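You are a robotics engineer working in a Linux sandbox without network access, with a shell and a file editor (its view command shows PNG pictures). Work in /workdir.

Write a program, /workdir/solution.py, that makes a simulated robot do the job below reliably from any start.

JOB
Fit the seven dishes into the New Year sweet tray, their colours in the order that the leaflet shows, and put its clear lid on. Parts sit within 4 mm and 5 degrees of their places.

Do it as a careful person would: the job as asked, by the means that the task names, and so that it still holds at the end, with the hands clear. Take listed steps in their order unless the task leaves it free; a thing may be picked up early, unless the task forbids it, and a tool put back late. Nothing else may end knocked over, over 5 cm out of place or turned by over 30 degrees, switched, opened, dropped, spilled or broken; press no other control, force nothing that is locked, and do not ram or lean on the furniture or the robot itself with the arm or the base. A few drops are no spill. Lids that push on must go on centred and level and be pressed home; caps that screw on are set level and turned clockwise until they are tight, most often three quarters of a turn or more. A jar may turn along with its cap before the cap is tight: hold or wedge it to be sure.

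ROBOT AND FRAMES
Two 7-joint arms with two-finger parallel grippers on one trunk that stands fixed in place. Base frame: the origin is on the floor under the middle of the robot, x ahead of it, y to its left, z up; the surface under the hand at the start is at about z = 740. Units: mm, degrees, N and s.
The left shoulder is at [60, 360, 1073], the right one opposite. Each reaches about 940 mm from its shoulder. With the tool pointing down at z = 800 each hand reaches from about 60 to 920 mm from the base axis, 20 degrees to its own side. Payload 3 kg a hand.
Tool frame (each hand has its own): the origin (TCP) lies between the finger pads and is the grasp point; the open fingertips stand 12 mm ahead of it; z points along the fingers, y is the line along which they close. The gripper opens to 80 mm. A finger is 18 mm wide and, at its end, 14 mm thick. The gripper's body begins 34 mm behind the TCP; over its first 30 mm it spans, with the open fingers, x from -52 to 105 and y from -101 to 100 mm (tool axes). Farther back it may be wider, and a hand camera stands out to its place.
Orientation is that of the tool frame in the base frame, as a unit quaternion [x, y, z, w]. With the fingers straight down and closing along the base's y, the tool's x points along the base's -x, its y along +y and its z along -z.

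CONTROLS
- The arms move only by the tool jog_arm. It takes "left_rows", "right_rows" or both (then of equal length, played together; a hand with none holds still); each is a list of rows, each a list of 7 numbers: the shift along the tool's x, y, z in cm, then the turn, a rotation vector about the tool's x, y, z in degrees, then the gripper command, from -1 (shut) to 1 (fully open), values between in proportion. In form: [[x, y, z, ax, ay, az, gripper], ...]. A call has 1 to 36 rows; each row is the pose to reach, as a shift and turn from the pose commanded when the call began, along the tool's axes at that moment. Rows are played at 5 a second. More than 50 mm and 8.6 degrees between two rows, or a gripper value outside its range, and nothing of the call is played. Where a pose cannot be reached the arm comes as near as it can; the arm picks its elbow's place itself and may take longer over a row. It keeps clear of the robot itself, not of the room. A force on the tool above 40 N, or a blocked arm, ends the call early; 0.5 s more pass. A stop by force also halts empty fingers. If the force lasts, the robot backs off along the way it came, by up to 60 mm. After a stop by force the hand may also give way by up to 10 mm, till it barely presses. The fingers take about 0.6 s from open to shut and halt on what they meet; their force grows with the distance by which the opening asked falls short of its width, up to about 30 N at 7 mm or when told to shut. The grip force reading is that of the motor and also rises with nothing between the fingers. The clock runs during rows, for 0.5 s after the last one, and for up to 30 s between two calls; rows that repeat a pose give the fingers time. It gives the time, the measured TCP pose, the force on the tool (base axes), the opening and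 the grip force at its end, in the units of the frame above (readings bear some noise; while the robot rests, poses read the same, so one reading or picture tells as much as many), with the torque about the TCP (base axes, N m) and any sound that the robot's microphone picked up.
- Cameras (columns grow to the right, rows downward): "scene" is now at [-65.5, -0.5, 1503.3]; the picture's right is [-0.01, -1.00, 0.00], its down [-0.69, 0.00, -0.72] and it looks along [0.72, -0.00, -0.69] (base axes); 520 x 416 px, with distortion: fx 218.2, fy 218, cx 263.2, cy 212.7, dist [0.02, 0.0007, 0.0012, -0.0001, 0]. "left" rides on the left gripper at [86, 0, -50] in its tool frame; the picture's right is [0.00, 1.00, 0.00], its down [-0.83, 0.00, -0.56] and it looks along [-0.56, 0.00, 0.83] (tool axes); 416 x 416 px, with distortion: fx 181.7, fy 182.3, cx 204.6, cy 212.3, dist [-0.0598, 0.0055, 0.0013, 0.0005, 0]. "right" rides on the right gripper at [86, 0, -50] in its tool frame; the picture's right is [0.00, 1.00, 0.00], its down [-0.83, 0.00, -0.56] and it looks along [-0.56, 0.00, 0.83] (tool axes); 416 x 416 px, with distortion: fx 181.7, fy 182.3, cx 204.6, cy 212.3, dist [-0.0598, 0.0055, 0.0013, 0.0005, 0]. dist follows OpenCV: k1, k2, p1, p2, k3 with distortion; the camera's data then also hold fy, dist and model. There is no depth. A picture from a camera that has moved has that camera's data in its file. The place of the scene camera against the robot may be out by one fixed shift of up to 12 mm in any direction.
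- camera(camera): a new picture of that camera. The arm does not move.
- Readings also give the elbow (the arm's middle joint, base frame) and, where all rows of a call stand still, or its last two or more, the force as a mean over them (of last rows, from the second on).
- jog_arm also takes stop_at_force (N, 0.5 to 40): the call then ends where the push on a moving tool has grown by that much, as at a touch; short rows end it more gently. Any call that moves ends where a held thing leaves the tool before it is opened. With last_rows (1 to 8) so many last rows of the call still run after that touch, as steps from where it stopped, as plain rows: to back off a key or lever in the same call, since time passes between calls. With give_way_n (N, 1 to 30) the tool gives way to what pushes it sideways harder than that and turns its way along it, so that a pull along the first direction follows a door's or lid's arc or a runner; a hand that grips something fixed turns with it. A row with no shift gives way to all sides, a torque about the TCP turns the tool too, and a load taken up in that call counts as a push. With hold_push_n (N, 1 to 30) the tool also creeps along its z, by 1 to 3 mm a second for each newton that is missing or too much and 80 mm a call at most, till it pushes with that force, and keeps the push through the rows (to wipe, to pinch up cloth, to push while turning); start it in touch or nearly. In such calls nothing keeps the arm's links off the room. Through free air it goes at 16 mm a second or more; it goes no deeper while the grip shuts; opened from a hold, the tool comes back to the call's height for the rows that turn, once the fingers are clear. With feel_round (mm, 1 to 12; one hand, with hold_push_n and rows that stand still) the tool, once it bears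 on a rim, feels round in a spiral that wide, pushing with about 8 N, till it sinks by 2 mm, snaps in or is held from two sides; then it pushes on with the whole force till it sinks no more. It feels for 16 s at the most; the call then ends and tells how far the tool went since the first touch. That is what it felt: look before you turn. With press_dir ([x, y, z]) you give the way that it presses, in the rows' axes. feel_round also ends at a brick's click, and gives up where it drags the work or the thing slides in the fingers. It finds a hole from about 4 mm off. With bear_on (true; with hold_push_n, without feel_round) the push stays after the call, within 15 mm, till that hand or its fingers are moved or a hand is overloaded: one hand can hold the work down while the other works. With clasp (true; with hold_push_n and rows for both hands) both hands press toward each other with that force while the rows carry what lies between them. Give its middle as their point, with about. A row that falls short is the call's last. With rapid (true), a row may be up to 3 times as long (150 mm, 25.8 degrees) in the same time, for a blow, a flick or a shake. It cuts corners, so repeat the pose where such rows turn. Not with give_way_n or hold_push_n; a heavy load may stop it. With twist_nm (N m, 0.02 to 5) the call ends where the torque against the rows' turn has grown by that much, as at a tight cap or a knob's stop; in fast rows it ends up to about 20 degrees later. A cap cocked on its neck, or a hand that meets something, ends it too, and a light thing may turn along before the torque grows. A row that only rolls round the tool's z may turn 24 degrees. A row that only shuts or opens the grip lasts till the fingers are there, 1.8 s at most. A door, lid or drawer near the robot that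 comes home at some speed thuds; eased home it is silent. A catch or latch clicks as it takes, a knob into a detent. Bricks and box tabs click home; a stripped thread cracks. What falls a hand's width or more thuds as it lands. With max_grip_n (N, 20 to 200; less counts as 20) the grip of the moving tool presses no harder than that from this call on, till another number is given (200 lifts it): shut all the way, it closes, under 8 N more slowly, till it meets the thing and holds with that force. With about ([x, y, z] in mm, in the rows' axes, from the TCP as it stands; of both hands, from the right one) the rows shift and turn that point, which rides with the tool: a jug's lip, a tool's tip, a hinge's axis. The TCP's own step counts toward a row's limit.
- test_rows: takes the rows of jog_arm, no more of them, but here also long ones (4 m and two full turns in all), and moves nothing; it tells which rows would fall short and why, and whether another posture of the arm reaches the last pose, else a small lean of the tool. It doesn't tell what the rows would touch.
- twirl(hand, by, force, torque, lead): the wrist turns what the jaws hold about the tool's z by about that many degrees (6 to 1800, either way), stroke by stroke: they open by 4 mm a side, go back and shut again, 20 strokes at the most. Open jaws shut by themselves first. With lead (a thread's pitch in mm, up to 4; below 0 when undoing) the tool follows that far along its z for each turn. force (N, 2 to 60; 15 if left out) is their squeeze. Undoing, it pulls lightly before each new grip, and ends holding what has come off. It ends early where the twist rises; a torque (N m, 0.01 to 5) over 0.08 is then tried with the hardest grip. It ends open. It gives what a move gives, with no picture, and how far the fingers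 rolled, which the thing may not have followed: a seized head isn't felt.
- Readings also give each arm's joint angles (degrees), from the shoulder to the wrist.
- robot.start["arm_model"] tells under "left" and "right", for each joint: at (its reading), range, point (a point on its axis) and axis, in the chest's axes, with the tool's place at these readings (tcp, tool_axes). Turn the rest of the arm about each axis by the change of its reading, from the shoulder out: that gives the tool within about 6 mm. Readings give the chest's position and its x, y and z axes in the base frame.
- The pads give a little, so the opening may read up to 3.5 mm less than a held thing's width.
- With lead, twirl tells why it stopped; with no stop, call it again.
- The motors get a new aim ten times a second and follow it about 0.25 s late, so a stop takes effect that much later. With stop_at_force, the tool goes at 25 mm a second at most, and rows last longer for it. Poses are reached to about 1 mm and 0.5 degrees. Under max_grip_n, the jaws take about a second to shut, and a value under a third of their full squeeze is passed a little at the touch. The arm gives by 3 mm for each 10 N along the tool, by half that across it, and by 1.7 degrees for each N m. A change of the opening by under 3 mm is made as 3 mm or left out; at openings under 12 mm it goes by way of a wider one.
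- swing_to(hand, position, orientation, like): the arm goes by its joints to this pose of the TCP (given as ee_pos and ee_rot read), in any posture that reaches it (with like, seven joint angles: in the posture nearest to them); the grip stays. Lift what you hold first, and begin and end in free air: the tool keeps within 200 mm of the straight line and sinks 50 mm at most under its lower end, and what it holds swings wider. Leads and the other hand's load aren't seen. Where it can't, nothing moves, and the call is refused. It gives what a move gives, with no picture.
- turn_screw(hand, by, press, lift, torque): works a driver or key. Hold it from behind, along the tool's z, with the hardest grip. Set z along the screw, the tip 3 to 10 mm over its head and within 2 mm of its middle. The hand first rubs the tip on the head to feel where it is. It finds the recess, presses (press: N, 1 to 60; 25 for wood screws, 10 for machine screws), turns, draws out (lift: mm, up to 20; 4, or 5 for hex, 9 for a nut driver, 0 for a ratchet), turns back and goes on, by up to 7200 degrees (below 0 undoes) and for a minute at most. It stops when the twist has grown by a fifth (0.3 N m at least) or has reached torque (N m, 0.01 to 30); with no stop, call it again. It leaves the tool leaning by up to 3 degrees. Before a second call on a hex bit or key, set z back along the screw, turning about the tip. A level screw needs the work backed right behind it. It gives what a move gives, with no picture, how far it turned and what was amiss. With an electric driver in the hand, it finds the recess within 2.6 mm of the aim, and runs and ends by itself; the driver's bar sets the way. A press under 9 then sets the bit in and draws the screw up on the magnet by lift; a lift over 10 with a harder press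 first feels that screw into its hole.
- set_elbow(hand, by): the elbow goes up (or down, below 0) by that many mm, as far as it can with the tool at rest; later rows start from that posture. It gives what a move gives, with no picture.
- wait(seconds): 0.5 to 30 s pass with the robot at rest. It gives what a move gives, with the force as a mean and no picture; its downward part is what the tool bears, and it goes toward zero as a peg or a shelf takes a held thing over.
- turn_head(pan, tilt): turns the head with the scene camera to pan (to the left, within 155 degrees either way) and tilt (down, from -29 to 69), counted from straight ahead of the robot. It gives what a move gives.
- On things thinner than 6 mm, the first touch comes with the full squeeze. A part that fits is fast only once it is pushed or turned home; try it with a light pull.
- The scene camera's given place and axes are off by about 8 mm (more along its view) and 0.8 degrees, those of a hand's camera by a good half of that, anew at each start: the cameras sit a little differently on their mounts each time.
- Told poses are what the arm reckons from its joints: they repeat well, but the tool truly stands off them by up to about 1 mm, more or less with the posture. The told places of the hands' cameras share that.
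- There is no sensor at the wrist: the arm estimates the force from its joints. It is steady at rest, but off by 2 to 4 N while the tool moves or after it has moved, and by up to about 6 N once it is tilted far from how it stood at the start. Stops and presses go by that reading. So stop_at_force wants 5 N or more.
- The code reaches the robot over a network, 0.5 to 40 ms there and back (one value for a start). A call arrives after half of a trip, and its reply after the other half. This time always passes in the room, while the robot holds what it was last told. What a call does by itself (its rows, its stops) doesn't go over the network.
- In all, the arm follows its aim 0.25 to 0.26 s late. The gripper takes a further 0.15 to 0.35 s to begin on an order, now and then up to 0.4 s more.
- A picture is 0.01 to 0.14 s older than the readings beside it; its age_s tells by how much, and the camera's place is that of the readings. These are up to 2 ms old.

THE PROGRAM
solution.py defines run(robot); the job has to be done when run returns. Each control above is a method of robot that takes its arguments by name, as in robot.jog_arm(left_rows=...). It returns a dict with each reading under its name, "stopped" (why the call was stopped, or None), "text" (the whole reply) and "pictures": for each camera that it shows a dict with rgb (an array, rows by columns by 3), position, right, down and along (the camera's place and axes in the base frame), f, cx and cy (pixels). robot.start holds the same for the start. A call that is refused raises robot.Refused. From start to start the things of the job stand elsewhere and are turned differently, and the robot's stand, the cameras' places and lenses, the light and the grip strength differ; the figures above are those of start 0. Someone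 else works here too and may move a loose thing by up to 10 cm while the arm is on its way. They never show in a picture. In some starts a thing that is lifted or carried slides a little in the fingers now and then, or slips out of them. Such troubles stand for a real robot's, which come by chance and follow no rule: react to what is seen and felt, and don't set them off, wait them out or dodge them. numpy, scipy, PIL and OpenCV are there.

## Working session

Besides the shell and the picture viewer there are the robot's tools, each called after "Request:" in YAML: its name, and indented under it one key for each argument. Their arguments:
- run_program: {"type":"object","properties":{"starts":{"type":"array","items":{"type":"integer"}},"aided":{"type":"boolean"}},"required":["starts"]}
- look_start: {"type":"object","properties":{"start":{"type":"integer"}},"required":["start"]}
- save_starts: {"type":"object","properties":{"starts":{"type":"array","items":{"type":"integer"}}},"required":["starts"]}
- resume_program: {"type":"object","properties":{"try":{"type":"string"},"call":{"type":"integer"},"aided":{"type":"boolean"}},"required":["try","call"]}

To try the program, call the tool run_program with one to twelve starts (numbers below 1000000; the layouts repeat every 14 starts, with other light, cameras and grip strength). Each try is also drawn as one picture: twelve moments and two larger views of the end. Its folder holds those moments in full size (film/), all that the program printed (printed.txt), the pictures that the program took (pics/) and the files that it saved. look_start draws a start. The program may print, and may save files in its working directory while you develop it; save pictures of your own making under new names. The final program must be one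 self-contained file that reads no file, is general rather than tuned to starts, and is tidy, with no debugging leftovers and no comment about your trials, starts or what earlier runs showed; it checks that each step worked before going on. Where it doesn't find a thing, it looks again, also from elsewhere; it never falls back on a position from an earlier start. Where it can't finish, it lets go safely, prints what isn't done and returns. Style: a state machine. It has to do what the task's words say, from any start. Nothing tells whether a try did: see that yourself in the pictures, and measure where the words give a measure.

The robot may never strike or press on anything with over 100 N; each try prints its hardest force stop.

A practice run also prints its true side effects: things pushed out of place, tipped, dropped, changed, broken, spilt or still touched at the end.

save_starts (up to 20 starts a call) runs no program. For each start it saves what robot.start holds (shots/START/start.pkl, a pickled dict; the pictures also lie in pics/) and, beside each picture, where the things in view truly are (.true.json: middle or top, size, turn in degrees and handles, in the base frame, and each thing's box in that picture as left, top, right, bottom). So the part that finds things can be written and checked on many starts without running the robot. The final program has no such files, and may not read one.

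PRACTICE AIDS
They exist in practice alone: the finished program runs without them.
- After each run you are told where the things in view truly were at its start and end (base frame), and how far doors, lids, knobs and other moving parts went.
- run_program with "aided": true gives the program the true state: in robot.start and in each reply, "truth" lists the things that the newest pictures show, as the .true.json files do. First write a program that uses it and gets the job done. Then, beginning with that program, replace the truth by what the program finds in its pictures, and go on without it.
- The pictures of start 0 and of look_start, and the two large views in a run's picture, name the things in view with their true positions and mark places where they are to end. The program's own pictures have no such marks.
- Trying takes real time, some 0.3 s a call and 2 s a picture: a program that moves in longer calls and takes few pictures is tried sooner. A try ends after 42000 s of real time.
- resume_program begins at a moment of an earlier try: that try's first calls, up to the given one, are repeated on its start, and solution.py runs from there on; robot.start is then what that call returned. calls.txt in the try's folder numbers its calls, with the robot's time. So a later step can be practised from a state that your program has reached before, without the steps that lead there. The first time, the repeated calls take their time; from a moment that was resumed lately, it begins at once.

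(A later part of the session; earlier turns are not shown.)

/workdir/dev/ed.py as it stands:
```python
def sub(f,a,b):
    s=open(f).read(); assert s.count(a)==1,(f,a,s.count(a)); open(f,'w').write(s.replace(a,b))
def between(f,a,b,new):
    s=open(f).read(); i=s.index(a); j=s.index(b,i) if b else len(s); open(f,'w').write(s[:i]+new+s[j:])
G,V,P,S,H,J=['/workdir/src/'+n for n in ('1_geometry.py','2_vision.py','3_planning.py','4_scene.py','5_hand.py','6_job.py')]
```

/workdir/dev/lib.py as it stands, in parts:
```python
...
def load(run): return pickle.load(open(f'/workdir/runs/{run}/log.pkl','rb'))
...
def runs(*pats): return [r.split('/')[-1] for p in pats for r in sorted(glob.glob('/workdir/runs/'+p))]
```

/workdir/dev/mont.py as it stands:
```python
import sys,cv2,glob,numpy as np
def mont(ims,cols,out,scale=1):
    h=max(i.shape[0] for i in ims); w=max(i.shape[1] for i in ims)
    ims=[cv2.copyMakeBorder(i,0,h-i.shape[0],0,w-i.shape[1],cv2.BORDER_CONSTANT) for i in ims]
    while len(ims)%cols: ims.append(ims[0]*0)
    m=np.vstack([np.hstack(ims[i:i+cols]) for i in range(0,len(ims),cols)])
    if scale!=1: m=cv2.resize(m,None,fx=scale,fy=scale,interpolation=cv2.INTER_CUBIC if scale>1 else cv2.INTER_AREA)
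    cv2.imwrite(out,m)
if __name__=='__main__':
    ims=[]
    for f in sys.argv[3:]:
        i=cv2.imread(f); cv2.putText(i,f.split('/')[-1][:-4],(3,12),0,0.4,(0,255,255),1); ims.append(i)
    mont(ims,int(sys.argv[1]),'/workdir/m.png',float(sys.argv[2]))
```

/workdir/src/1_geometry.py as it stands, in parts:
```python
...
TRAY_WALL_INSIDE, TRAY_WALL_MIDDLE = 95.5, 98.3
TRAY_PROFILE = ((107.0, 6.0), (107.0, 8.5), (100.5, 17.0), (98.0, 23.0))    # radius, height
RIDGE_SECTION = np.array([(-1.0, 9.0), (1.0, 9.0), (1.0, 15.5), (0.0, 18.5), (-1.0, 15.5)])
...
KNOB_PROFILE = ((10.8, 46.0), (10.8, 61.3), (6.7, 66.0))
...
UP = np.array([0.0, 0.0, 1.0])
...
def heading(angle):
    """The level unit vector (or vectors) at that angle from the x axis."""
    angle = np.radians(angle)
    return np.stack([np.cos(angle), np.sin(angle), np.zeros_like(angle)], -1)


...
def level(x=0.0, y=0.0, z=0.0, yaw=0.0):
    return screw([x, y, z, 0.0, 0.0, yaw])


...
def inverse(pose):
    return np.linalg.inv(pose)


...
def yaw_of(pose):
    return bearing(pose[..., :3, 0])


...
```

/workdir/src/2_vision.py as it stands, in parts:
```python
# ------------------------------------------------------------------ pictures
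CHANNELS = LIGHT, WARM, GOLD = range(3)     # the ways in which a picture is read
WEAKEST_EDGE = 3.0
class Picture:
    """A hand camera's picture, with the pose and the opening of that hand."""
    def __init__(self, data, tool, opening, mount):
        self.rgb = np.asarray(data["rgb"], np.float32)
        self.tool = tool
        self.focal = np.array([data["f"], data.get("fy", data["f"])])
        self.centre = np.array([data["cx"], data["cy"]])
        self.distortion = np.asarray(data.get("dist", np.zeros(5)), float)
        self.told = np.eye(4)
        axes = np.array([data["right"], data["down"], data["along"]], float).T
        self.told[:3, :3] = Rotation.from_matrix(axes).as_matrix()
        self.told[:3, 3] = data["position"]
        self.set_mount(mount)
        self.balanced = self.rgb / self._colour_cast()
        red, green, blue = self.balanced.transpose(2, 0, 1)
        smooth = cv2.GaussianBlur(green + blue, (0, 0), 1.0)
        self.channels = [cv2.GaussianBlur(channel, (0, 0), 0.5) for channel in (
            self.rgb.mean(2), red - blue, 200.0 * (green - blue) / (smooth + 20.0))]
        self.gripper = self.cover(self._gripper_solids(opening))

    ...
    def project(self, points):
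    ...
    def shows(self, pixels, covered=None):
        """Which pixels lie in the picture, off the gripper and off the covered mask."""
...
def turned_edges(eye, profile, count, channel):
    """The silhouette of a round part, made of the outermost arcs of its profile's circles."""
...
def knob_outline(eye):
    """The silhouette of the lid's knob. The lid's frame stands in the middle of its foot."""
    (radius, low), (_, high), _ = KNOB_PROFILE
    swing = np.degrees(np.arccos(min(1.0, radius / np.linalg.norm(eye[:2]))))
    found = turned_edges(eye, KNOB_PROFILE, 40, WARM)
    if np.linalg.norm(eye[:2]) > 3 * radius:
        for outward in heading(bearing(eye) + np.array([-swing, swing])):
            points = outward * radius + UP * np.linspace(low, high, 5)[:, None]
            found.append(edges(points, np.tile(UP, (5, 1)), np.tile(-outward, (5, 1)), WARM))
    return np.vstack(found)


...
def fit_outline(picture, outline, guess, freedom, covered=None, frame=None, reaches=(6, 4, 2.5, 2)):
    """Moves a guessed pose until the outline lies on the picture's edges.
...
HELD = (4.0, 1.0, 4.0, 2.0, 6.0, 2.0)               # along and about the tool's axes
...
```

```bash
cd /workdir; sed -n 205,300p src/2_vision.py
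```

```text
TRAY = RoundShape(tray_outline, [cylinder(TRAY_RADIUS, 0, TRAY_HEIGHT)], 60.0)
LID = RoundShape(knob_outline, [cylinder(LID_RADIUS, 0, LID_PLATE), cylinder(20.0, LID_PLATE, LID_HEIGHT)], 30.0)
SHEET = screw([0.0, 0.0, LEAFLET_FOOT, 90.0 - LEAFLET_LEAN, 0.0, 0.0])


def sheet_outline(_eye=None):
    """The lower border of the leaflet's sheet and its round view from above."""
    corners = np.array([(-0.5, 0.4, 0), (-0.5, 0, 0), (0.5, 0, 0), (0.5, 0.4, 0)])
    corners = corners * [LEAFLET_WIDTH, LEAFLET_LENGTH, 0]
    points, tangents = along_sides(corners[:-1], corners[1:], 12.0, 6.0)
    outward = circle(1.0, 0.0, 24)
    return np.vstack([edges(points, tangents, np.cross(UP, tangents), LIGHT),
                      edges(outward * PLAN_RADIUS + PLAN_MIDDLE, np.cross(UP, outward), outward, LIGHT)])


def moved_outline(outline, pose):
    """The outline of a part as seen in the frame in which it has that pose."""
    def in_frame(eye):
        rows = outline(placed(inverse(pose), eye))
        turn = pose[:3, :3].T
        return edges(placed(pose, rows[:, :3]), rows[:, 3:6] @ turn, rows[:, 6:9] @ turn, rows[:, 9])
    return in_frame


# ------------------------------------------------------------------ fitting outlines
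@dataclass
class Match:
    """Points of an outline, and the edges that a picture has near them."""
    points: np.ndarray
    pixels: np.ndarray
    normals: np.ndarray
    channels: np.ndarray
    weights: np.ndarray
    share_in_view: float

    def misses(self, picture, pose):
        return ((picture.project(placed(pose, self.points)) - self.pixels) * self.normals).sum(1)


@dataclass
class Fit:
    pose: np.ndarray
    support: float          # the share of the outline in view that lies on edges
    match: Match


def best_of(fits):
    return max(filter(None, fits), key=lambda fit: fit.support * fit.match.share_in_view, default=None)


def match_edges(picture, outline, pose, reach, covered):
    """Looks across the outline for edges up to `reach` pixels away."""
    rows = outline(placed(inverse(pose), picture.eye))
    points, turn = placed(pose, rows[:, :3]), pose[:3, :3].T
    pixels = picture.project(points)
    along = unit(picture.project(points + rows[:, 3:6] @ turn) - pixels)
    normals = along[:, ::-1] * [1, -1]
    rising = picture.project(points + rows[:, 6:9] @ turn) - pixels
    normals *= np.where((normals * rising).sum(1) < 0, -1, 1)[:, None]
    seen = picture.shows(pixels, covered)
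    rows, pixels, along, normals = rows[seen], pixels[seen], along[seen], normals[seen]
    channels = rows[:, 9].astype(int)

    steps = np.arange(-reach - 1, reach + 1.01, 0.5)
    across = pixels[:, None] + normals[:, None] * steps[:, None]
    profiles = np.zeros(across.shape[:2])
    for channel in np.unique(channels):
        own = channels == channel
        for shift in (-1.2, 0.0, 1.2):
            profiles[own] += picture.sample(
                picture.channels[channel], across[own] + along[own, None] * shift) / 3
    slopes = (profiles[:, 2:] - profiles[:, :-2]) / WEAKEST_EDGE
    before, here, after = slopes[:, :-2], slopes[:, 1:-1], slopes[:, 2:]
    steps = steps[2:-2]
    peaks = (here >= before) & (here > after) & (here > 1.0)
    merit = np.where(peaks, np.sqrt(abs(here)) * np.exp(-(steps / reach) ** 2), 0.0)
    best = np.arange(len(rows)), merit.argmax(1)
    bend = np.minimum(before[best] - 2 * here[best] + after[best], -1e-6)
    offsets = steps[best[1]] + 0.25 * np.clip((before[best] - after[best]) / bend, -1, 1)
    weights = np.where(peaks[best], np.clip(here[best] / 4.0, 0.0, 1.0), 0.0)
    return Match(rows[:, :3], pixels + normals * offsets[:, None], normals, channels, weights,
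                 seen.mean())


def fit_outline(picture, outline, guess, freedom, covered=None, frame=None, reaches=(6, 4, 2.5, 2)):
    """Moves a guessed pose until the outline lies on the picture's edges.

    `freedom` tells how far the pose may be off along and about the axes of `frame`. Blur widens
    thin lines, so each channel also gets an offset of its edges.
    """
    frame = guess if frame is None else frame
    local = inverse(frame) @ guess
    stiffness = 1.0 / np.square(np.r_[freedom, [0.3] * len(CHANNELS)])
    values = np.zeros(len(stiffness))
    for reach in reaches:
```

```bash
cd /workdir; cat dev/t9.py dev/t10.py dev/t11.py dev/t12.py; cut -c1-230 runs/019_start16/trace.txt | tail -60
```

```text
from lib import *
for run in sys.argv[1:]:
  L=load(run); M={e['side']:e['mount'] for e in L}
  for e in L:
    if e['state'] in('survey','calibrate') or e['part']=='the lid':
        p=Picture(e['data'],e['tool'],e['opening'],M[e['side']]); t=e['truth'].get('clear tray lid')
        if e['part']=='the lid':
            S=scene_of(e)
            if e['state']=='align': P=fit_held(p,LID,S.lid.pose); print(run,e['n'],'held',P[:3,3]-[*t['centre'][:2],t['foot_top_z'][0]],'%.1f'%tilt_of(P),fit_outline(p,knob_outline,P,HELD,frame=p.tool).support); continue
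            ok=S.see_lid(p); f=fit_knob(p,S.lid.pose,(8,8,8,.1,.1,.1)); print(run,e['n'],e['state'],ok,S.lid.pose[:3,3]-[*t['centre'][:2],t['foot_top_z'][0]],'%.1f'%tilt_of(S.lid.pose),f and (f.support,f.pose[2,3]-t['foot_top_z'][0]),len(golden_spots(p)))
        else:
            F=[fit_knob(p,lid_under(p,s)) for s in golden_spots(p)]
            if F: print(run,e['n'],[f and ('%.2f'%f.support,(f.pose[:2,3]-(t['centre'][:2] if t else 0)).round(1).tolist()) for f in F])
from lib import *
import lib
G=vars(lib); D=[]
for run in sys.argv[1:]:
  L=load(run); M={e['side']:e['mount'] for e in L}
  for e in L:
    t=e['truth'].get('clear tray lid')
    if t and t['tilt']==0 and (e['part']=='the lid' and e['state'] in('approach','check','align') or e['state']=='survey'):
        p=Picture(e['data'],e['tool'],e['opening'],M[e['side']]); T=level(*t['centre'][:2],t['foot_top_z'][0])
        u=p.project(T[:3,3]+UP*56)
        if np.linalg.norm(p.eye-T[:3,3]-UP*56)<330 and p.shows(u): D.append((e['state'],p,T,p.channels[WARM]))
def ev(prof,ch):
    G['KNOB_PROFILE']=prof; R={}
    for st,p,T,viv in D:
        r,g,b=p.balanced.transpose(2,0,1)
        p.channels[WARM]={"warm":viv,"blue":cv2.GaussianBlur(-b,(0,0),.5),"mix":cv2.GaussianBlur(0.4*r-b,(0,0),.5),"mix2":cv2.GaussianBlur(0.25*r-b,(0,0),.5)}[ch]
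        if st=='align':
            f=fit_outline(p,knob_outline,T,HELD,frame=p.tool); d=inverse(p.tool)@f.pose@inverse(T)@p.tool
            R.setdefault(st,[]).append([f.support,d[0,3],d[2,3],Rotation.from_matrix(d[:3,:3]).as_rotvec(degrees=True)[1]])
        else:
            f=fit_outline(p,knob_outline,T,(8,8,8 if st!='survey' else .5,.1,.1,.1)); R.setdefault('survey' if st=='survey' else 'near',[]).append([f.support,apart(f.pose,T),f.pose[2,3]-T[2,3]])
    print(ch,prof,*['%s %s+-%s'%(k,np.mean(v,0),np.std(v,0))+" min %.2f"%np.min(v,0)[0] for k,v in R.items()],sep='\n     ')
if __name__=='__main__':
  for ch in ("warm","blue","mix","mix2"): ev(((10.8,46),(10.8,61.3),(6.7,66)),ch)
  for prof in (((11,45),(11,61),(7,66)),((11,46.5),(11,62),(7,66)),((11,46),(11,61),(6.5,66))): ev(prof,'mix')
from lib import *
D=[(r,e) for r in runs(*sys.argv[1:]) for e in load(r) if e['state']=='align' and e['part']!='the lid']
def ev(tag,show=False):
    R=[]
    for r,e in D:
        S=scene_of(e); part=S.part
        if apart(part.pose,S.tray.pose@part.seat)>8: continue
        p=P_(e); prior=part.pose; held=fit_held(p,part.shape,prior); part.pose=held
        f=S.fit_tray(p,S.tray.pose,p.cover(part.solids())); S.see_tray(p,p.cover(part.solids()))
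        t=e['truth'][NAME[e['part']]]; c=np.array(t['centre'])
        ed=placed(held,UP*16.5)-c; ep=placed(prior,UP*16.5)-c
        et=(S.tray.pose@part.seat)[:3,3]-(true_pose(e,'the tray')@part.seat)[:3,3]
        u=heading(yaw_of(p.tool)); v=np.cross(UP,u); B=np.array([u,v,UP])
        R.append(np.r_[B@ed,B@ep,(B@et)[:2],f.pose[2,3]-TABLE,(B@(ed-et))[:2],(B@(ep-et))[:2],tilt_of(held)-t['tilt'],wrap(yaw_of(S.tray.pose)-e['truth'][NAME['the tray']]['yaw'],60),t['tilt']])
        if show: print(r,e['n'],e['side'][0],R[-1].round(1))
    R=np.array(R); ok=R[:,-1]<=1
    print(tag,len(R),'cols: held(3) prior(3) tray(2) trayz rel(2) relprior(2) tilt yaw\n  mean',R[ok].mean(0),'\n  std ',R[ok].std(0),'\n  rel rms %.2f p95 %.2f'%(np.sqrt((R[:,9:11]**2).sum(1).mean()),np.percentile(np.hypot(*R[:,9:11].T),95)))
if __name__=='__main__': ev('now')
from lib import *
import lib
G=vars(lib); D=[]
for r in runs('017*','019*'):
  for e in load(r):
    if e['state'] in('align','check','approach') and e['part']!='the lid':
        S=scene_of(e); T=true_pose(e,'the tray')
        if apart(S.part.pose,T)>80 or (e['state']=='approach' and e['part']!='the tray'): continue
        p=P_(e); cov=p.cover([s for d in S.dishes if apart(true_pose(e,d.name),T)<90 for s in d.solids(true_pose(e,d.name))])
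        p.rgb=p.balanced=None; D.append((r,e['n'],e['state'],p,T,cov))
print(len(D))
def ev(tag,fz=1.5,part=None):
    R={}
    for r,n,st,p,T,cov in D:
        ol=tray_outline if part is None else (lambda eye:(lambda rows:rows[rows[:,9]==part])(tray_outline(eye)))
        f=fit_outline(p,ol,T,(6,6,fz,.1,.1,4),cov)
        if len(f.match.points)<30: continue
        u=heading(yaw_of(p.tool)); B=np.array([u,np.cross(UP,u),UP]); R.setdefault(st,[]).append(np.r_[B@(f.pose[:3,3]-T[:3,3]),wrap(yaw_of(f.pose)-yaw_of(T)),f.support])
    print(tag,*['%s %d %s+-%s'%(k,len(v),np.mean(v,0),np.std(v,0)) for k,v in R.items()],sep='\n     ')
if __name__=='__main__':
    ev('now'); ev('fz.3',.3); ev('sil',part=WARM); ev('ridge',part=GOLD)
    for prof in (((107,6),(107,9),(100.5,17),(98,23)),((107.5,6),(107.5,8.5),(100.5,17),(98,23)),((107,7),(106.5,9),(100,21),(98,23))):
        G['TRAY_PROFILE']=prof; ev(prof,part=WARM)
     #166 jog 3 [811.3, 96.6, 853.4] F [0.9, 1.1, 2.5] w 20.5  left hand out of reach, approached as far as the arm can: row 1 (row 1: joint 1 at its end (1 is at the shoulder); short by 14.0 mm and 4.0 degrees)
     #167 jog 3 [812.3, 96.8, 853.5] F [0.9, 0.9, 1.0] w 20.5  left hand out of reach, approached as far as the arm can: row 1 (row 1: joint 1 at its end (1 is at the shoulder); short by 14.0 mm and 4.0 degrees)
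#167 approach>choose (840.7 104.3 740.0 y-86.1 t0.0) TRUE [841.0, 104.0] y-86.0 t0 z740.0 
#167 choose>approach the left dish left final tilt 10 m12/13 roll -108/100 cost 2.0 goal (744.2 -9.3 749.0 y115.3 t0.0) 
     #168 jog 3 [812.2, 96.6, 853.5] F [1.0, 0.9, 1.0] w 20.5  left hand out of reach, approached as far as the arm can: row 1 (row 1: joint 1 at its end (1 is at the shoulder); short by 13.0 mm and 4.0 degrees)
     #169 jog 3 [812.2, 96.8, 853.5] F [1.7, 1.2, 1.1] w 20.5  left hand out of reach, approached as far as the arm can: row 1 (row 1: joint 1 at its end (1 is at the shoulder); short by 13.0 mm and 4.0 degrees)
#169 approach>choose (840.7 104.3 740.0 y-86.1 t0.0) TRUE [841.0, 104.0] y-86.0 t0 z740.0 
#169 choose>approach the left dish left final tilt 10 m12/13 roll -108/100 cost 2.0 goal (744.2 -9.3 749.0 y115.3 t0.0) 
     #170 jog 3 [813.0, 96.2, 853.1] F [2.0, 1.8, 0.4] w 20.5  left hand out of reach, approached as far as the arm can: row 1 (row 1: joint 1 at its end (1 is at the shoulder); short by 14.0 mm and 4.0 degrees)
     #171 jog 3 [812.7, 96.1, 852.6] F [0.5, 1.6, 0.1] w 20.5  left hand out of reach, approached as far as the arm can: row 1 (row 1: joint 1 at its end (1 is at the shoulder); short by 13.0 mm and 4.0 degrees)
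#171 approach>choose (840.7 104.3 740.0 y-86.1 t0.0) TRUE [841.0, 104.0] y-86.0 t0 z740.0 
#171 choose>approach the left dish left final tilt 10 m12/13 roll -108/100 cost 2.0 goal (744.2 -9.3 749.0 y115.3 t0.0) 
     #172 jog 3 [812.7, 96.0, 852.7] F [0.3, 1.5, 0.1] w 20.5  left hand out of reach, approached as far as the arm can: row 1 (row 1: joint 1 at its end (1 is at the shoulder); short by 13.0 mm and 3.0 degrees)
     #173 jog 3 [813.4, 94.4, 852.9] F [1.2, 0.8, 0.4] w 20.5  left hand out of reach, approached as far as the arm can: row 1 (row 1: joint 1 at its end (1 is at the shoulder); short by 13.0 mm and 3.0 degrees)
#173 approach>choose (840.7 104.3 740.0 y-86.1 t0.0) TRUE [841.0, 104.0] y-86.0 t0 z740.0 
#173 choose>approach the left dish left final tilt 10 m12/13 roll -108/100 cost 2.0 goal (744.2 -9.3 749.0 y115.3 t0.0) 
     #174 jog 3 [813.6, 95.3, 852.9] F [1.9, 0.7, 0.5] w 20.5  left hand out of reach, approached as far as the arm can: row 1 (row 1: joint 1 at its end (1 is at the shoulder); short by 12.0 mm and 4.0 degrees)
     #175 jog 3 [813.4, 95.6, 851.8] F [1.6, 1.1, -0.4] w 20.5  left hand out of reach, approached as far as the arm can: row 1 (row 1: joint 1 at its end (1 is at the shoulder); short by 12.0 mm and 3.0 degrees)
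#175 approach>choose (840.7 104.3 740.0 y-86.1 t0.0) TRUE [841.0, 104.0] y-86.0 t0 z740.0 
#175 choose>approach the left dish left final tilt 10 m12/13 roll -108/100 cost 2.0 goal (744.2 -9.3 749.0 y115.3 t0.0) 
     #176 jog 3 [813.4, 95.5, 851.9] F [1.6, 1.2, -0.5] w 20.5  left hand out of reach, approached as far as the arm can: row 1 (row 1: joint 1 at its end (1 is at the shoulder); short by 12.0 mm and 3.0 degrees)
     #177 jog 3 [813.2, 94.8, 851.6] F [1.2, 1.2, 0.2] w 20.5  left hand out of reach, approached as far as the arm can: row 1 (row 1: joint 1 at its end (1 is at the shoulder); short by 12.0 mm and 3.0 degrees)
#177 approach>choose (840.7 104.3 740.0 y-86.1 t0.0) TRUE [841.0, 104.0] y-86.0 t0 z740.0 
#177 choose>approach the left dish left final tilt 10 m12/13 roll -108/100 cost 2.0 goal (744.2 -9.3 749.0 y115.3 t0.0) 
     #178 jog 3 [813.1, 94.5, 851.6] F [1.2, 1.2, 0.1] w 20.5  left hand out of reach, approached as far as the arm can: row 1 (row 1: joint 1 at its end (1 is at the shoulder); short by 12.0 mm and 3.0 degrees)
     #179 jog 3 [813.1, 94.4, 851.6] F [1.1, 1.3, 0.2] w 20.5  left hand out of reach, approached as far as the arm can: row 1 (row 1: joint 1 at its end (1 is at the shoulder); short by 12.0 mm and 3.0 degrees)
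#179 approach>choose (840.7 104.3 740.0 y-86.1 t0.0) TRUE [841.0, 104.0] y-86.0 t0 z740.0 
#179 choose>approach the left dish left final tilt 10 m12/13 roll -108/100 cost 2.0 goal (744.2 -9.3 749.0 y115.3 t0.0) 
     #180 jog 3 [813.1, 94.5, 851.6] F [1.2, 1.2, 0.2] w 20.5  left hand out of reach, approached as far as the arm can: row 1 (row 1: joint 1 at its end (1 is at the shoulder); short by 12.0 mm and 3.0 degrees)
     #181 jog 3 [813.1, 94.4, 851.6] F [1.2, 1.4, 0.3] w 20.5  left hand out of reach, approached as far as the arm can: row 1 (row 1: joint 1 at its end (1 is at the shoulder); short by 12.0 mm and 3.0 degrees)
#181 approach>choose (840.7 104.3 740.0 y-86.1 t0.0) TRUE [841.0, 104.0] y-86.0 t0 z740.0 
#181 choose>approach the left dish left final tilt 10 m12/13 roll -108/100 cost 2.0 goal (744.2 -9.3 749.0 y115.3 t0.0) 
     #182 jog 3 [813.1, 94.4, 851.6] F [1.0, 1.5, 0.3] w 20.5  left hand out of reach, approached as far as the arm can: row 1 (row 1: joint 1 at its end (1 is at the shoulder); short by 12.0 mm and 3.0 degrees)
     #183 jog 3 [813.1, 94.4, 851.6] F [1.1, 1.4, 0.2] w 20.5  left hand out of reach, approached as far as the arm can: row 1 (row 1: joint 1 at its end (1 is at the shoulder); short by 12.0 mm and 3.0 degrees)
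#183 approach>choose (840.7 104.3 740.0 y-86.1 t0.0) TRUE [841.0, 104.0] y-86.0 t0 z740.0 
#183 choose>approach the left dish left final tilt 10 m12/13 roll -108/100 cost 2.0 goal (744.2 -9.3 749.0 y115.3 t0.0) 
     #184 jog 3 [813.1, 94.4, 851.6] F [1.2, 1.3, 0.2] w 20.5  left hand out of reach, approached as far as the arm can: row 1 (row 1: joint 1 at its end (1 is at the shoulder); short by 12.0 mm and 3.0 degrees)
     #185 jog 3 [813.1, 94.4, 851.6] F [1.2, 1.3, 0.2] w 20.5  left hand out of reach, approached as far as the arm can: row 1 (row 1: joint 1 at its end (1 is at the shoulder); short by 12.0 mm and 3.0 degrees)
#185 approach>choose (840.7 104.3 740.0 y-86.1 t0.0) TRUE [841.0, 104.0] y-86.0 t0 z740.0 
#185 choose>approach the left dish left final tilt 10 m12/13 roll -108/100 cost 2.0 goal (744.2 -9.3 749.0 y115.3 t0.0) 
     #186 jog 3 [813.1, 94.4, 851.6] F [1.1, 1.3, 0.2] w 20.5  left hand out of reach, approached as far as the arm can: row 1 (row 1: joint 1 at its end (1 is at the shoulder); short by 12.0 mm and 3.0 degrees)
     #187 jog 3 [813.1, 94.5, 851.6] F [1.1, 1.3, 0.3] w 20.5  left hand out of reach, approached as far as the arm can: row 1 (row 1: joint 1 at its end (1 is at the shoulder); short by 12.0 mm and 3.0 degrees)
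#187 approach>choose (840.7 104.3 740.0 y-86.1 t0.0) TRUE [841.0, 104.0] y-86.0 t0 z740.0 
#187 choose>approach the left dish left final tilt 10 m12/13 roll -108/100 cost 2.0 goal (744.2 -9.3 749.0 y115.3 t0.0) 
     #188 jog 3 [813.1, 94.5, 851.6] F [1.1, 1.3, 0.3] w 20.5  left hand out of reach, approached as far as the arm can: row 1 (row 1: joint 1 at its end (1 is at the shoulder); short by 12.0 mm and 3.0 degrees)
     #189 jog 3 [813.1, 94.5, 851.6] F [1.2, 1.3, 0.2] w 20.5  left hand out of reach, approached as far as the arm can: row 1 (row 1: joint 1 at its end (1 is at the shoulder); short by 12.0 mm and 3.0 degrees)
#189 approach>choose (840.7 104.3 740.0 y-86.1 t0.0) TRUE [841.0, 104.0] y-86.0 t0 z740.0 
Traceback (most recent call last):
  File "solution.py", line 1656, in g
    try: nxt=f(s)
             ~^^^
  File "solution.py", line 1449, in choose
    self.count_try()
    ~~~~~~~~~~~~~~^^
  File "solution.py", line 1456, in count_try
    raise Failure(f"too many tries with {self.part.name}")
<run_path>.Failure: too many tries with the left dish

#191 give_up>None  
RESULT FAILED worst [302.1 159. ] {'drop': 0, 'forced': 0, 'retry': 0, 'search': 0, 'aside': 0, 'nogrip': 0}
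```

View /workdir/start0/pics/000_scene.png

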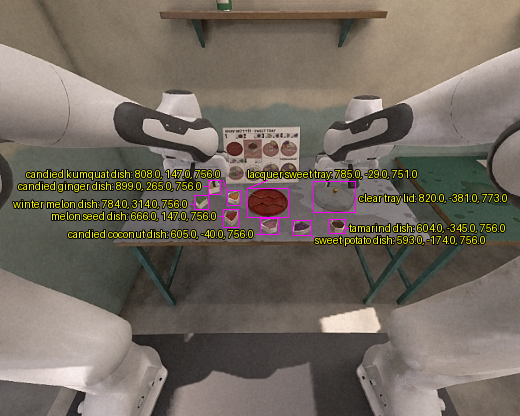

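```bash
cd /workdir; ls runs/019_start16 | head; head -20 runs/019_start16/calls.txt | cut -c1-250; cut -c1-200 runs/019_start16/trace.txt | head -75 | tail -62; python - <<'P'
import pickle
d=pickle.load(open('shots/16/start.pkl','rb'))
import json
print(d.keys()); print(json.dumps(d['arm_model']['left'])[:2000])
P
```

```text
calls.txt
film
film.png
log.pkl
pics
printed.txt
solution.py
trace.txt
1 2.1 s jog_arm
2 3.8 s jog_arm
3 3.8 s camera
4 8.8 s jog_arm
5 8.8 s camera
6 13.0 s jog_arm
7 13.1 s camera
8 18.2 s jog_arm
9 20.1 s jog_arm
10 20.1 s camera
11 23.9 s jog_arm
12 23.9 s camera
13 27.3 s jog_arm
14 29.7 s jog_arm
15 29.7 s camera
16 34.9 s jog_arm
17 34.9 s camera
18 39.1 s jog_arm
19 39.2 s camera
20 46.1 s jog_arm
#60 choose>approach the tray right STAGE tilt 10 m100/130 roll 57/72 cost 2.2 goal (770.9 -64.6 740.0 y-65.0 t0.0) 
#62 approach>grip (811.1 -74.6 740.0 y-79.6 t0.0) TRUE [812.0, -75.0] y-80.0 t0 z740.0 
#65 grip>draw w6.1 
#66 draw>let_go  
#70 check>choose (769.4 -66.3 740.0 y-64.7 t0.0) TRUE [770.0, -67.0] y-65.0 t0 z740.0 
#70 choose>approach the middle dish right final tilt 15 m295/85 roll 107/69 cost 0.3 goal (769.4 -66.3 749.0 y-4.7 t0.0) 
#72 approach>grip (615.2 -332.7 740.0 y12.3 t0.0) TRUE [616.0, -333.0] y-48.0 t0 z740.0 
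     held: slip [-0.   0.2 -0.5] [-0.4 -0.2 -0.6] sup 0.91
#78 align>lower (768.1 -66.3 790.0 y-4.2 t0.5) TRUE [769.0, -66.0] y-65.0 t0 z789.0 tray(769.6 -66.7 740.0 y-64.6 t0.0) TRUE [770.0, -67.0] y-65.0 t0 z740.0 rel(-1.0 -1.2 41.0 y60.4 t0.5) 
#81 lower>let_go (769.8 -65.6 749.7 y-4.6 t0.0) 
#85 check>choose (770.6 -66.0 749.5 y-5.0 t0.8) TRUE [771.0, -66.0] y-65.0 t0 z749.0 tray(769.8 -66.7 740.0 y-64.6 t0.0) TRUE [770.0, -67.0] y-65.0 t0 z740.0 rel(-0.3 1.1 0.5 y59.6 t0.8) SEATED 
#85 choose>approach the right dish right final tilt 15 m47/84 roll 71/128 cost 0.4 goal (797.2 -124.5 749.0 y-64.6 t0.0) 
#87 approach>grip (717.6 113.7 740.0 y-101.5 t0.0) TRUE [718.0, 113.0] y-102.0 t0 z740.0 
     held: slip [ 0.4 -0.1 -0.8] [-0.5  0.4 -0.4] sup 0.82
#93 align>lower (796.8 -124.4 789.8 y-64.6 t0.4) TRUE [797.0, -124.0] y-65.0 t0 z790.0 tray(770.0 -66.8 740.0 y-64.3 t0.0) TRUE [770.0, -67.0] y-65.0 t0 z740.0 rel(-0.5 -0.9 40.8 y-0.3 t0.4) 
#97 lower>let_go (798.3 -125.0 749.1 y-64.6 t0.3) 
#101 check>choose (797.9 -124.7 748.2 y-64.3 t0.7) TRUE [798.0, -125.0] y-65.0 t0 z749.0 tray(770.1 -66.9 740.0 y-64.3 t0.0) TRUE [770.0, -67.0] y-65.0 t0 z740.0 rel(0.1 0.1 -0.8 y0.1 t0.7) SEATED 
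#103 choose>approach the far right dish left STAGE tilt 15 m66/75 roll -103/115 cost 2.6 goal (675.0 100.0 740.0 y-60.0 t0.0) 
#106 approach>grip (855.0 261.0 740.0 y99.3 t0.0) TRUE [855.0, 261.0] y99.0 t0 z740.0 
     held: slip [ 1.   1.1 -1.7] [1.2 0.2 0.5] sup 0.79
#113 align>lower (674.3 101.0 790.9 y-60.3 t1.0) TRUE [675.0, 101.0] y-60.0 t0 z789.0 
     #116 jog 10 [702.1, 82.8, 776.7] F [0.4, 2.5, -0.1] w 2.5 stopped in row 8 (left hand): the force on the tool changed by as much as w 
#116 lower>let_go (675.4 99.4 742.3 y-60.1 t0.0) 
#120 check>choose (675.2 99.9 740.0 y-59.6 t0.0) TRUE [676.0, 99.0] y-60.0 t0 z740.0 
#121 choose>approach the far right dish right final tilt 20 m30/41 roll 58/128 cost 0.7 goal (833.9 -71.8 749.0 y-4.3 t0.0) 
#124 approach>grip (675.8 98.8 740.0 y-60.3 t0.0) TRUE [676.0, 99.0] y-60.0 t0 z740.0 
     held: slip [-0.6 -0.4  0. ] [-1.2  1.9 -0.7] sup 0.71
#130 align>lower (834.8 -72.4 790.2 y-4.4 t2.1) TRUE [834.0, -72.0] y-4.0 t1 z789.0 tray(770.9 -66.8 740.0 y-63.8 t0.0) TRUE [770.0, -67.0] y-65.0 t0 z740.0 rel(0.1 -1.4 41.2 y-0.6 t2.1) 
#133 lower>let_go (835.1 -70.9 750.2 y-3.9 t0.1) 
#137 check>choose (834.5 -70.9 748.8 y-4.1 t0.7) TRUE [835.0, -71.0] y-4.0 t0 z749.0 tray(771.1 -66.8 740.0 y-64.8 t0.0) TRUE [770.0, -67.0] y-65.0 t0 z740.0 rel(-0.5 1.2 -0.2 y0.6 t0.7) SEATED 
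#137 choose>approach the far left dish right final tilt 30 m235/11 roll -135/70 cost 1.7 goal (807.6 -14.2 749.0 y55.2 t0.0) 
#140 approach>grip (599.7 -210.2 740.0 y-162.8 t0.0) TRUE [600.0, -211.0] y-163.0 t0 z740.0 
     held: slip [-1.1  0.1  0.5] [ 0.1 -0.5  0.4] sup 0.95
#148 align>lower (806.2 -14.3 789.5 y54.8 t0.6) TRUE [807.0, -14.0] y55.0 t0 z790.0 tray(771.7 -66.7 740.0 y-64.7 t0.0) TRUE [770.0, -67.0] y-65.0 t0 z740.0 rel(-1.2 1.5 40.5 y-0.4 t0.6) 
#152 lower>let_go (808.0 -13.6 748.6 y55.1 t0.2) 
#156 check>choose (807.4 -14.7 748.3 y55.0 t0.7) TRUE [808.0, -14.0] y55.0 t0 z749.0 tray(771.6 -67.1 740.0 y-64.7 t0.0) TRUE [770.0, -67.0] y-65.0 t0 z740.0 rel(-0.6 0.4 -0.7 y-0.3 t0.7) SEATED 
#158 choose>approach the left dish left final tilt 10 m12/13 roll -108/100 cost 2.0 goal (744.2 -9.3 749.0 y115.3 t0.0) 
     #160 jog 9 [809.7, 99.5, 855.4] F [-0.2, 0.6, 0.0] w 20.5  left hand out of reach, approached as far as the arm can: row 7 (row 7: joint 1 at its end (1 is at the shoulder); short by 12.0 mm and 
     #161 jog 3 [810.5, 97.9, 855.0] F [1.7, 0.8, -0.1] w 20.5  left hand out of reach, approached as far as the arm can: row 1 (row 1: joint 1 at its end (1 is at the shoulder); short by 14.0 mm and 
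#161 approach>choose (840.7 104.3 740.0 y-86.1 t0.0) TRUE [841.0, 104.0] y-86.0 t0 z740.0 
#161 choose>approach the left dish left final tilt 10 m12/13 roll -108/100 cost 2.0 goal (744.2 -9.3 749.0 y115.3 t0.0) 
     #162 jog 3 [810.2, 97.4, 854.2] F [1.0, -0.3, 0.8] w 20.5  left hand out of reach, approached as far as the arm can: row 1 (row 1: joint 1 at its end (1 is at the shoulder); short by 14.0 mm and 
     #163 jog 3 [810.5, 97.6, 854.7] F [1.4, -0.4, 0.7] w 20.5  left hand out of reach, approached as far as the arm can: row 1 (row 1: joint 1 at its end (1 is at the shoulder); short by 14.0 mm and 
#163 approach>choose (840.7 104.3 740.0 y-86.1 t0.0) TRUE [841.0, 104.0] y-86.0 t0 z740.0 
#163 choose>approach the left dish left final tilt 10 m12/13 roll -108/100 cost 2.0 goal (744.2 -9.3 749.0 y115.3 t0.0) 
     #164 jog 3 [811.6, 97.5, 854.8] F [1.4, -0.3, 0.9] w 20.5  left hand out of reach, approached as far as the arm can: row 1 (row 1: joint 1 at its end (1 is at the shoulder); short by 14.0 mm and 
     #165 jog 3 [811.4, 96.8, 854.5] F [1.1, 0.9, 2.5] w 20.5  left hand out of reach, approached as far as the arm can: row 1 (row 1: joint 1 at its end (1 is at the shoulder); short by 14.0 mm and 4
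#165 approach>choose (840.7 104.3 740.0 y-86.1 t0.0) TRUE [841.0, 104.0] y-86.0 t0 z740.0 
#165 choose>approach the left dish left final tilt 10 m12/13 roll -108/100 cost 2.0 goal (744.2 -9.3 749.0 y115.3 t0.0) 
     #166 jog 3 [811.3, 96.6, 853.4] F [0.9, 1.1, 2.5] w 20.5  left hand out of reach, approached as far as the arm can: row 1 (row 1: joint 1 at its end (1 is at the shoulder); short by 14.0 mm and 4
     #167 jog 3 [812.3, 96.8, 853.5] F [0.9, 0.9, 1.0] w 20.5  left hand out of reach, approached as far as the arm can: row 1 (row 1: joint 1 at its end (1 is at the shoulder); short by 14.0 mm and 4
#167 approach>choose (840.7 104.3 740.0 y-86.1 t0.0) TRUE [841.0, 104.0] y-86.0 t0 z740.0 
#167 choose>approach the left dish left final tilt 10 m12/13 roll -108/100 cost 2.0 goal (744.2 -9.3 749.0 y115.3 t0.0) 
     #168 jog 3 [812.2, 96.6, 853.5] F [1.0, 0.9, 1.0] w 20.5  left hand out of reach, approached as far as the arm can: row 1 (row 1: joint 1 at its end (1 is at the shoulder); short by 13.0 mm and 4
     #169 jog 3 [812.2, 96.8, 853.5] F [1.7, 1.2, 1.1] w 20.5  left hand out of reach, approached as far as the arm can: row 1 (row 1: joint 1 at its end (1 is at the shoulder); short by 13.0 mm and 4
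#169 approach>choose (840.7 104.3 740.0 y-86.1 t0.0) TRUE [841.0, 104.0] y-86.0 t0 z740.0 
#169 choose>approach the left dish left final tilt 10 m12/13 roll -108/100 cost 2.0 goal (744.2 -9.3 749.0 y115.3 t0.0) 
     #170 jog 3 [813.0, 96.2, 853.1] F [2.0, 1.8, 0.4] w 20.5  left hand out of reach, approached as far as the arm can: row 1 (row 1: joint 1 at its end (1 is at the shoulder); short by 14.0 mm and 4
     #171 jog 3 [812.7, 96.1, 852.6] F [0.5, 1.6, 0.1] w 20.5  left hand out of reach, approached as far as the arm can: row 1 (row 1: joint 1 at its end (1 is at the shoulder); short by 13.0 mm and 4
#171 approach>choose (840.7 104.3 740.0 y-86.1 t0.0) TRUE [841.0, 104.0] y-86.0 t0 z740.0 
#171 choose>approach the left dish left final tilt 10 m12/13 roll -108/100 cost 2.0 goal (744.2 -9.3 749.0 y115.3 t0.0) 
     #172 jog 3 [812.7, 96.0, 852.7] F [0.3, 1.5, 0.1] w 20.5  left hand out of reach, approached as far as the arm can: row 1 (row 1: joint 1 at its end (1 is at the shoulder); short by 13.0 mm and 3
dict_keys(['stopped', 'text', 'time', 'left_ee_pos', 'left_ee_rot', 'left_ft_force', 'left_moment', 'left_width', 'left_gripper_force', 'left_joint angles', 'left_elbow', 'right_ee_pos', 'right_ee_rot', 'right_ft_force', 'right_moment', 'right_width', 'right_gripper_force', 'right_joint angles', 'right_elbow', 'chest position', 'chest axes', 'head pan, tilt', 'pictures', 'arm_model'])
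{"at": [9.95, -10.8, 5.85, 135.92, 1.34, 54.85, 14.93], "range": [[-164.0, 164.0], [-99.0, 99.0], [-164.0, 164.0], [6.0, 174.0], [-164.0, 164.0], [-33.0, 179.0], [-209.0, 119.0]], "point": [[60.0, 360.0, 0.0], [60.0, 360.0, 0.0], [1.7, 370.2, 310.4], [79.6, 348.0, 325.8], [428.3, 253.0, 172.0], [428.3, 253.0, 172.0], [513.3, 230.4, 65.0]], "axis": [[0.0, 0.0, -1.0], [0.1729, 0.9849, 0.0], [0.1846, -0.0324, -0.9823], [0.2706, 0.9625, 0.0191], [-0.7899, 0.2106, 0.576], [0.2577, 0.9662, 0.0], [0.0003, -0.0001, 1.0]], "slides": [false, false, false, false, false, false, false], "tcp": [513.3, 230.4, -35.0], "tool_axes": [[-1.0, 0.0, 0.0003], [0.0, 1.0, 0.0001], [-0.0003, 0.0001, -1.0]]}
```

```bash
cd /workdir/dev; python - <<'P'
from ed import *
sub(V,'CHANNELS = LIGHT, WARM, GOLD = range(3)     # the ways in which a picture is read','CHANNELS = LIGHT, WARM, GOLD, BRASS = range(4)      # the ways in which a picture is read')
sub(V,'''            self.rgb.mean(2), red - blue, 200.0 * (green - blue) / (smooth + 20.0))]''','''            self.rgb.mean(2), red - blue, 200.0 * (green - blue) / (smooth + 20.0), 0.4 * red - blue)]''')
sub(V,'turned_edges(eye, KNOB_PROFILE, 40, WARM)','turned_edges(eye, KNOB_PROFILE, 40, BRASS)')
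sub(V,'np.tile(-outward, (5, 1)), WARM))','np.tile(-outward, (5, 1)), BRASS))')
sub(G,'((107.0, 6.0), (107.0, 8.5), (100.5, 17.0), (98.0, 23.0))','((107.5, 6.0), (107.5, 8.5), (100.5, 17.0), (98.0, 23.0))')
P
cat > t10.py <<'P'
from lib import *
import lib
G=vars(lib); D=[]
for run in runs(*sys.argv[1:]):
  L=load(run); M={e['side']:e['mount'] for e in L}; k=0
  for e in L:
    t=e['truth'].get('clear tray lid')
    if t and t['tilt']<=1 and (e['part']=='the lid' and e['state'] in('approach','check','align') or e['state']=='survey'):
        k+=1
        if k>12: break
        p=Picture(e['data'],e['tool'],e['opening'],M[e['side']]); T=level(*t['centre'][:2],t['foot_top_z'][0])
        u=p.project(T[:3,3]+UP*56)
        if np.linalg.norm(p.eye-T[:3,3]-UP*56)<330 and p.shows(u): D.append((e['state'],p,T))
def ev(prof):
    G['KNOB_PROFILE']=prof; R={}
    for st,p,T in D:
        if st=='align':
            f=fit_outline(p,knob_outline,T,HELD,frame=p.tool); d=inverse(p.tool)@f.pose@inverse(T)@p.tool
            R.setdefault(st,[]).append([f.support,d[0,3],d[2,3],Rotation.from_matrix(d[:3,:3]).as_rotvec(degrees=True)[1],*((f.pose[:3,3]-T[:3,3])@np.array([heading(yaw_of(p.tool)),heading(yaw_of(p.tool)+90),UP]).T)])
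        else:
            f=fit_outline(p,knob_outline,T,(8,8,.5,.1,.1,.1)); R.setdefault('survey' if st=='survey' else 'near',[]).append([f.support,*((f.pose[:3,3]-T[:3,3])@np.array([heading(yaw_of(p.tool)),heading(yaw_of(p.tool)+90),UP]).T)])
    print(prof,*['%s %d %s+-%s'%(k,len(v),np.mean(v,0),np.std(v,0))+" min %.2f"%np.min(v,0)[0] for k,v in R.items()],sep='\n     ')
if __name__=='__main__':
  for prof in (((10.8,46),(10.8,61.3),(6.7,66)),((11,45.5),(11,61.5),(7,66)),((11,45),(11,62),(7,66)),((11,44),(11,62),(7,66)),((11,45),(11,62),(8,66)),((11,45),(11,63),(7,66))): ev(prof)
P
python t10.py '017*' '019*'
```

```text
((10.8, 46), (10.8, 61.3), (6.7, 66))
     survey 8 [ 0.95  0.54  0.15 -0.01]+-[0.01 1.52 1.04 0.01] min 0.93
     near 26 [ 0.94  0.31 -0.11 -0.03]+-[0.08 0.65 0.45 0.02] min 0.70
     align 9 [ 0.8   2.7  -1.91 -1.16  0.9  -0.18  2.53]+-[0.08 0.41 0.65 1.53 1.51 1.09 0.68] min 0.70
((11, 45.5), (11, 61.5), (7, 66))
     survey 8 [ 0.94  0.53  0.16 -0.02]+-[0.02 1.46 1.03 0.01] min 0.91
     near 26 [ 0.93  0.24 -0.11 -0.09]+-[0.07 0.66 0.45 0.03] min 0.70
     align 9 [ 0.83  1.23 -0.97 -1.32 -0.44 -0.24  1.22]+-[0.06 0.41 0.65 1.39 1.43 1.02 0.68] min 0.73
((11, 45), (11, 62), (7, 66))
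     survey 8 [ 0.93  0.58  0.15 -0.03]+-[0.01 1.46 1.04 0.01] min 0.91
     near 26 [ 0.93  0.25 -0.11 -0.11]+-[0.08 0.66 0.44 0.04] min 0.68
     align 9 [ 0.78  0.   -0.29  0.17  0.11 -0.2   0.29]+-[0.09 0.37 0.65 1.03 1.19 0.97 0.67] min 0.64
((11, 44), (11, 62), (7, 66))
     survey 8 [ 0.91  0.24  0.23 -0.04]+-[0.02 1.47 1.04 0.01] min 0.88
     near 26 [ 0.9   0.09 -0.11 -0.12]+-[0.1  0.68 0.44 0.04] min 0.62
     align 9 [ 0.82 -1.16  0.24 -0.51 -1.58 -0.05 -0.54]+-[0.09 0.49 0.69 1.15 1.28 1.15 0.73] min 0.67
((11, 45), (11, 62), (8, 66))
     survey 8 [ 0.93  0.74  0.1  -0.04]+-[0.01 1.49 1.05 0.01] min 0.91
     near 26 [ 0.93  0.28 -0.11 -0.11]+-[0.07 0.7  0.45 0.03] min 0.72
     align 9 [ 0.89  0.05  0.29 -4.14 -4.18 -0.07 -0.3 ]+-[0.06 0.45 0.57 0.99 1.15 1.19 0.63] min 0.76
((11, 45), (11, 63), (7, 66))
     survey 8 [ 0.91  1.02  0.02 -0.05]+-[0.02 1.48 1.06 0.01] min 0.88
     near 26 [ 0.89  0.53 -0.11 -0.14]+-[0.11 0.66 0.43 0.04] min 0.58
     align 9 [ 0.83 -0.68  0.85 -3.14 -3.71 -0.02 -1.04]+-[0.09 0.83 0.77 1.28 1.04 1.03 0.9 ] min 0.63
```

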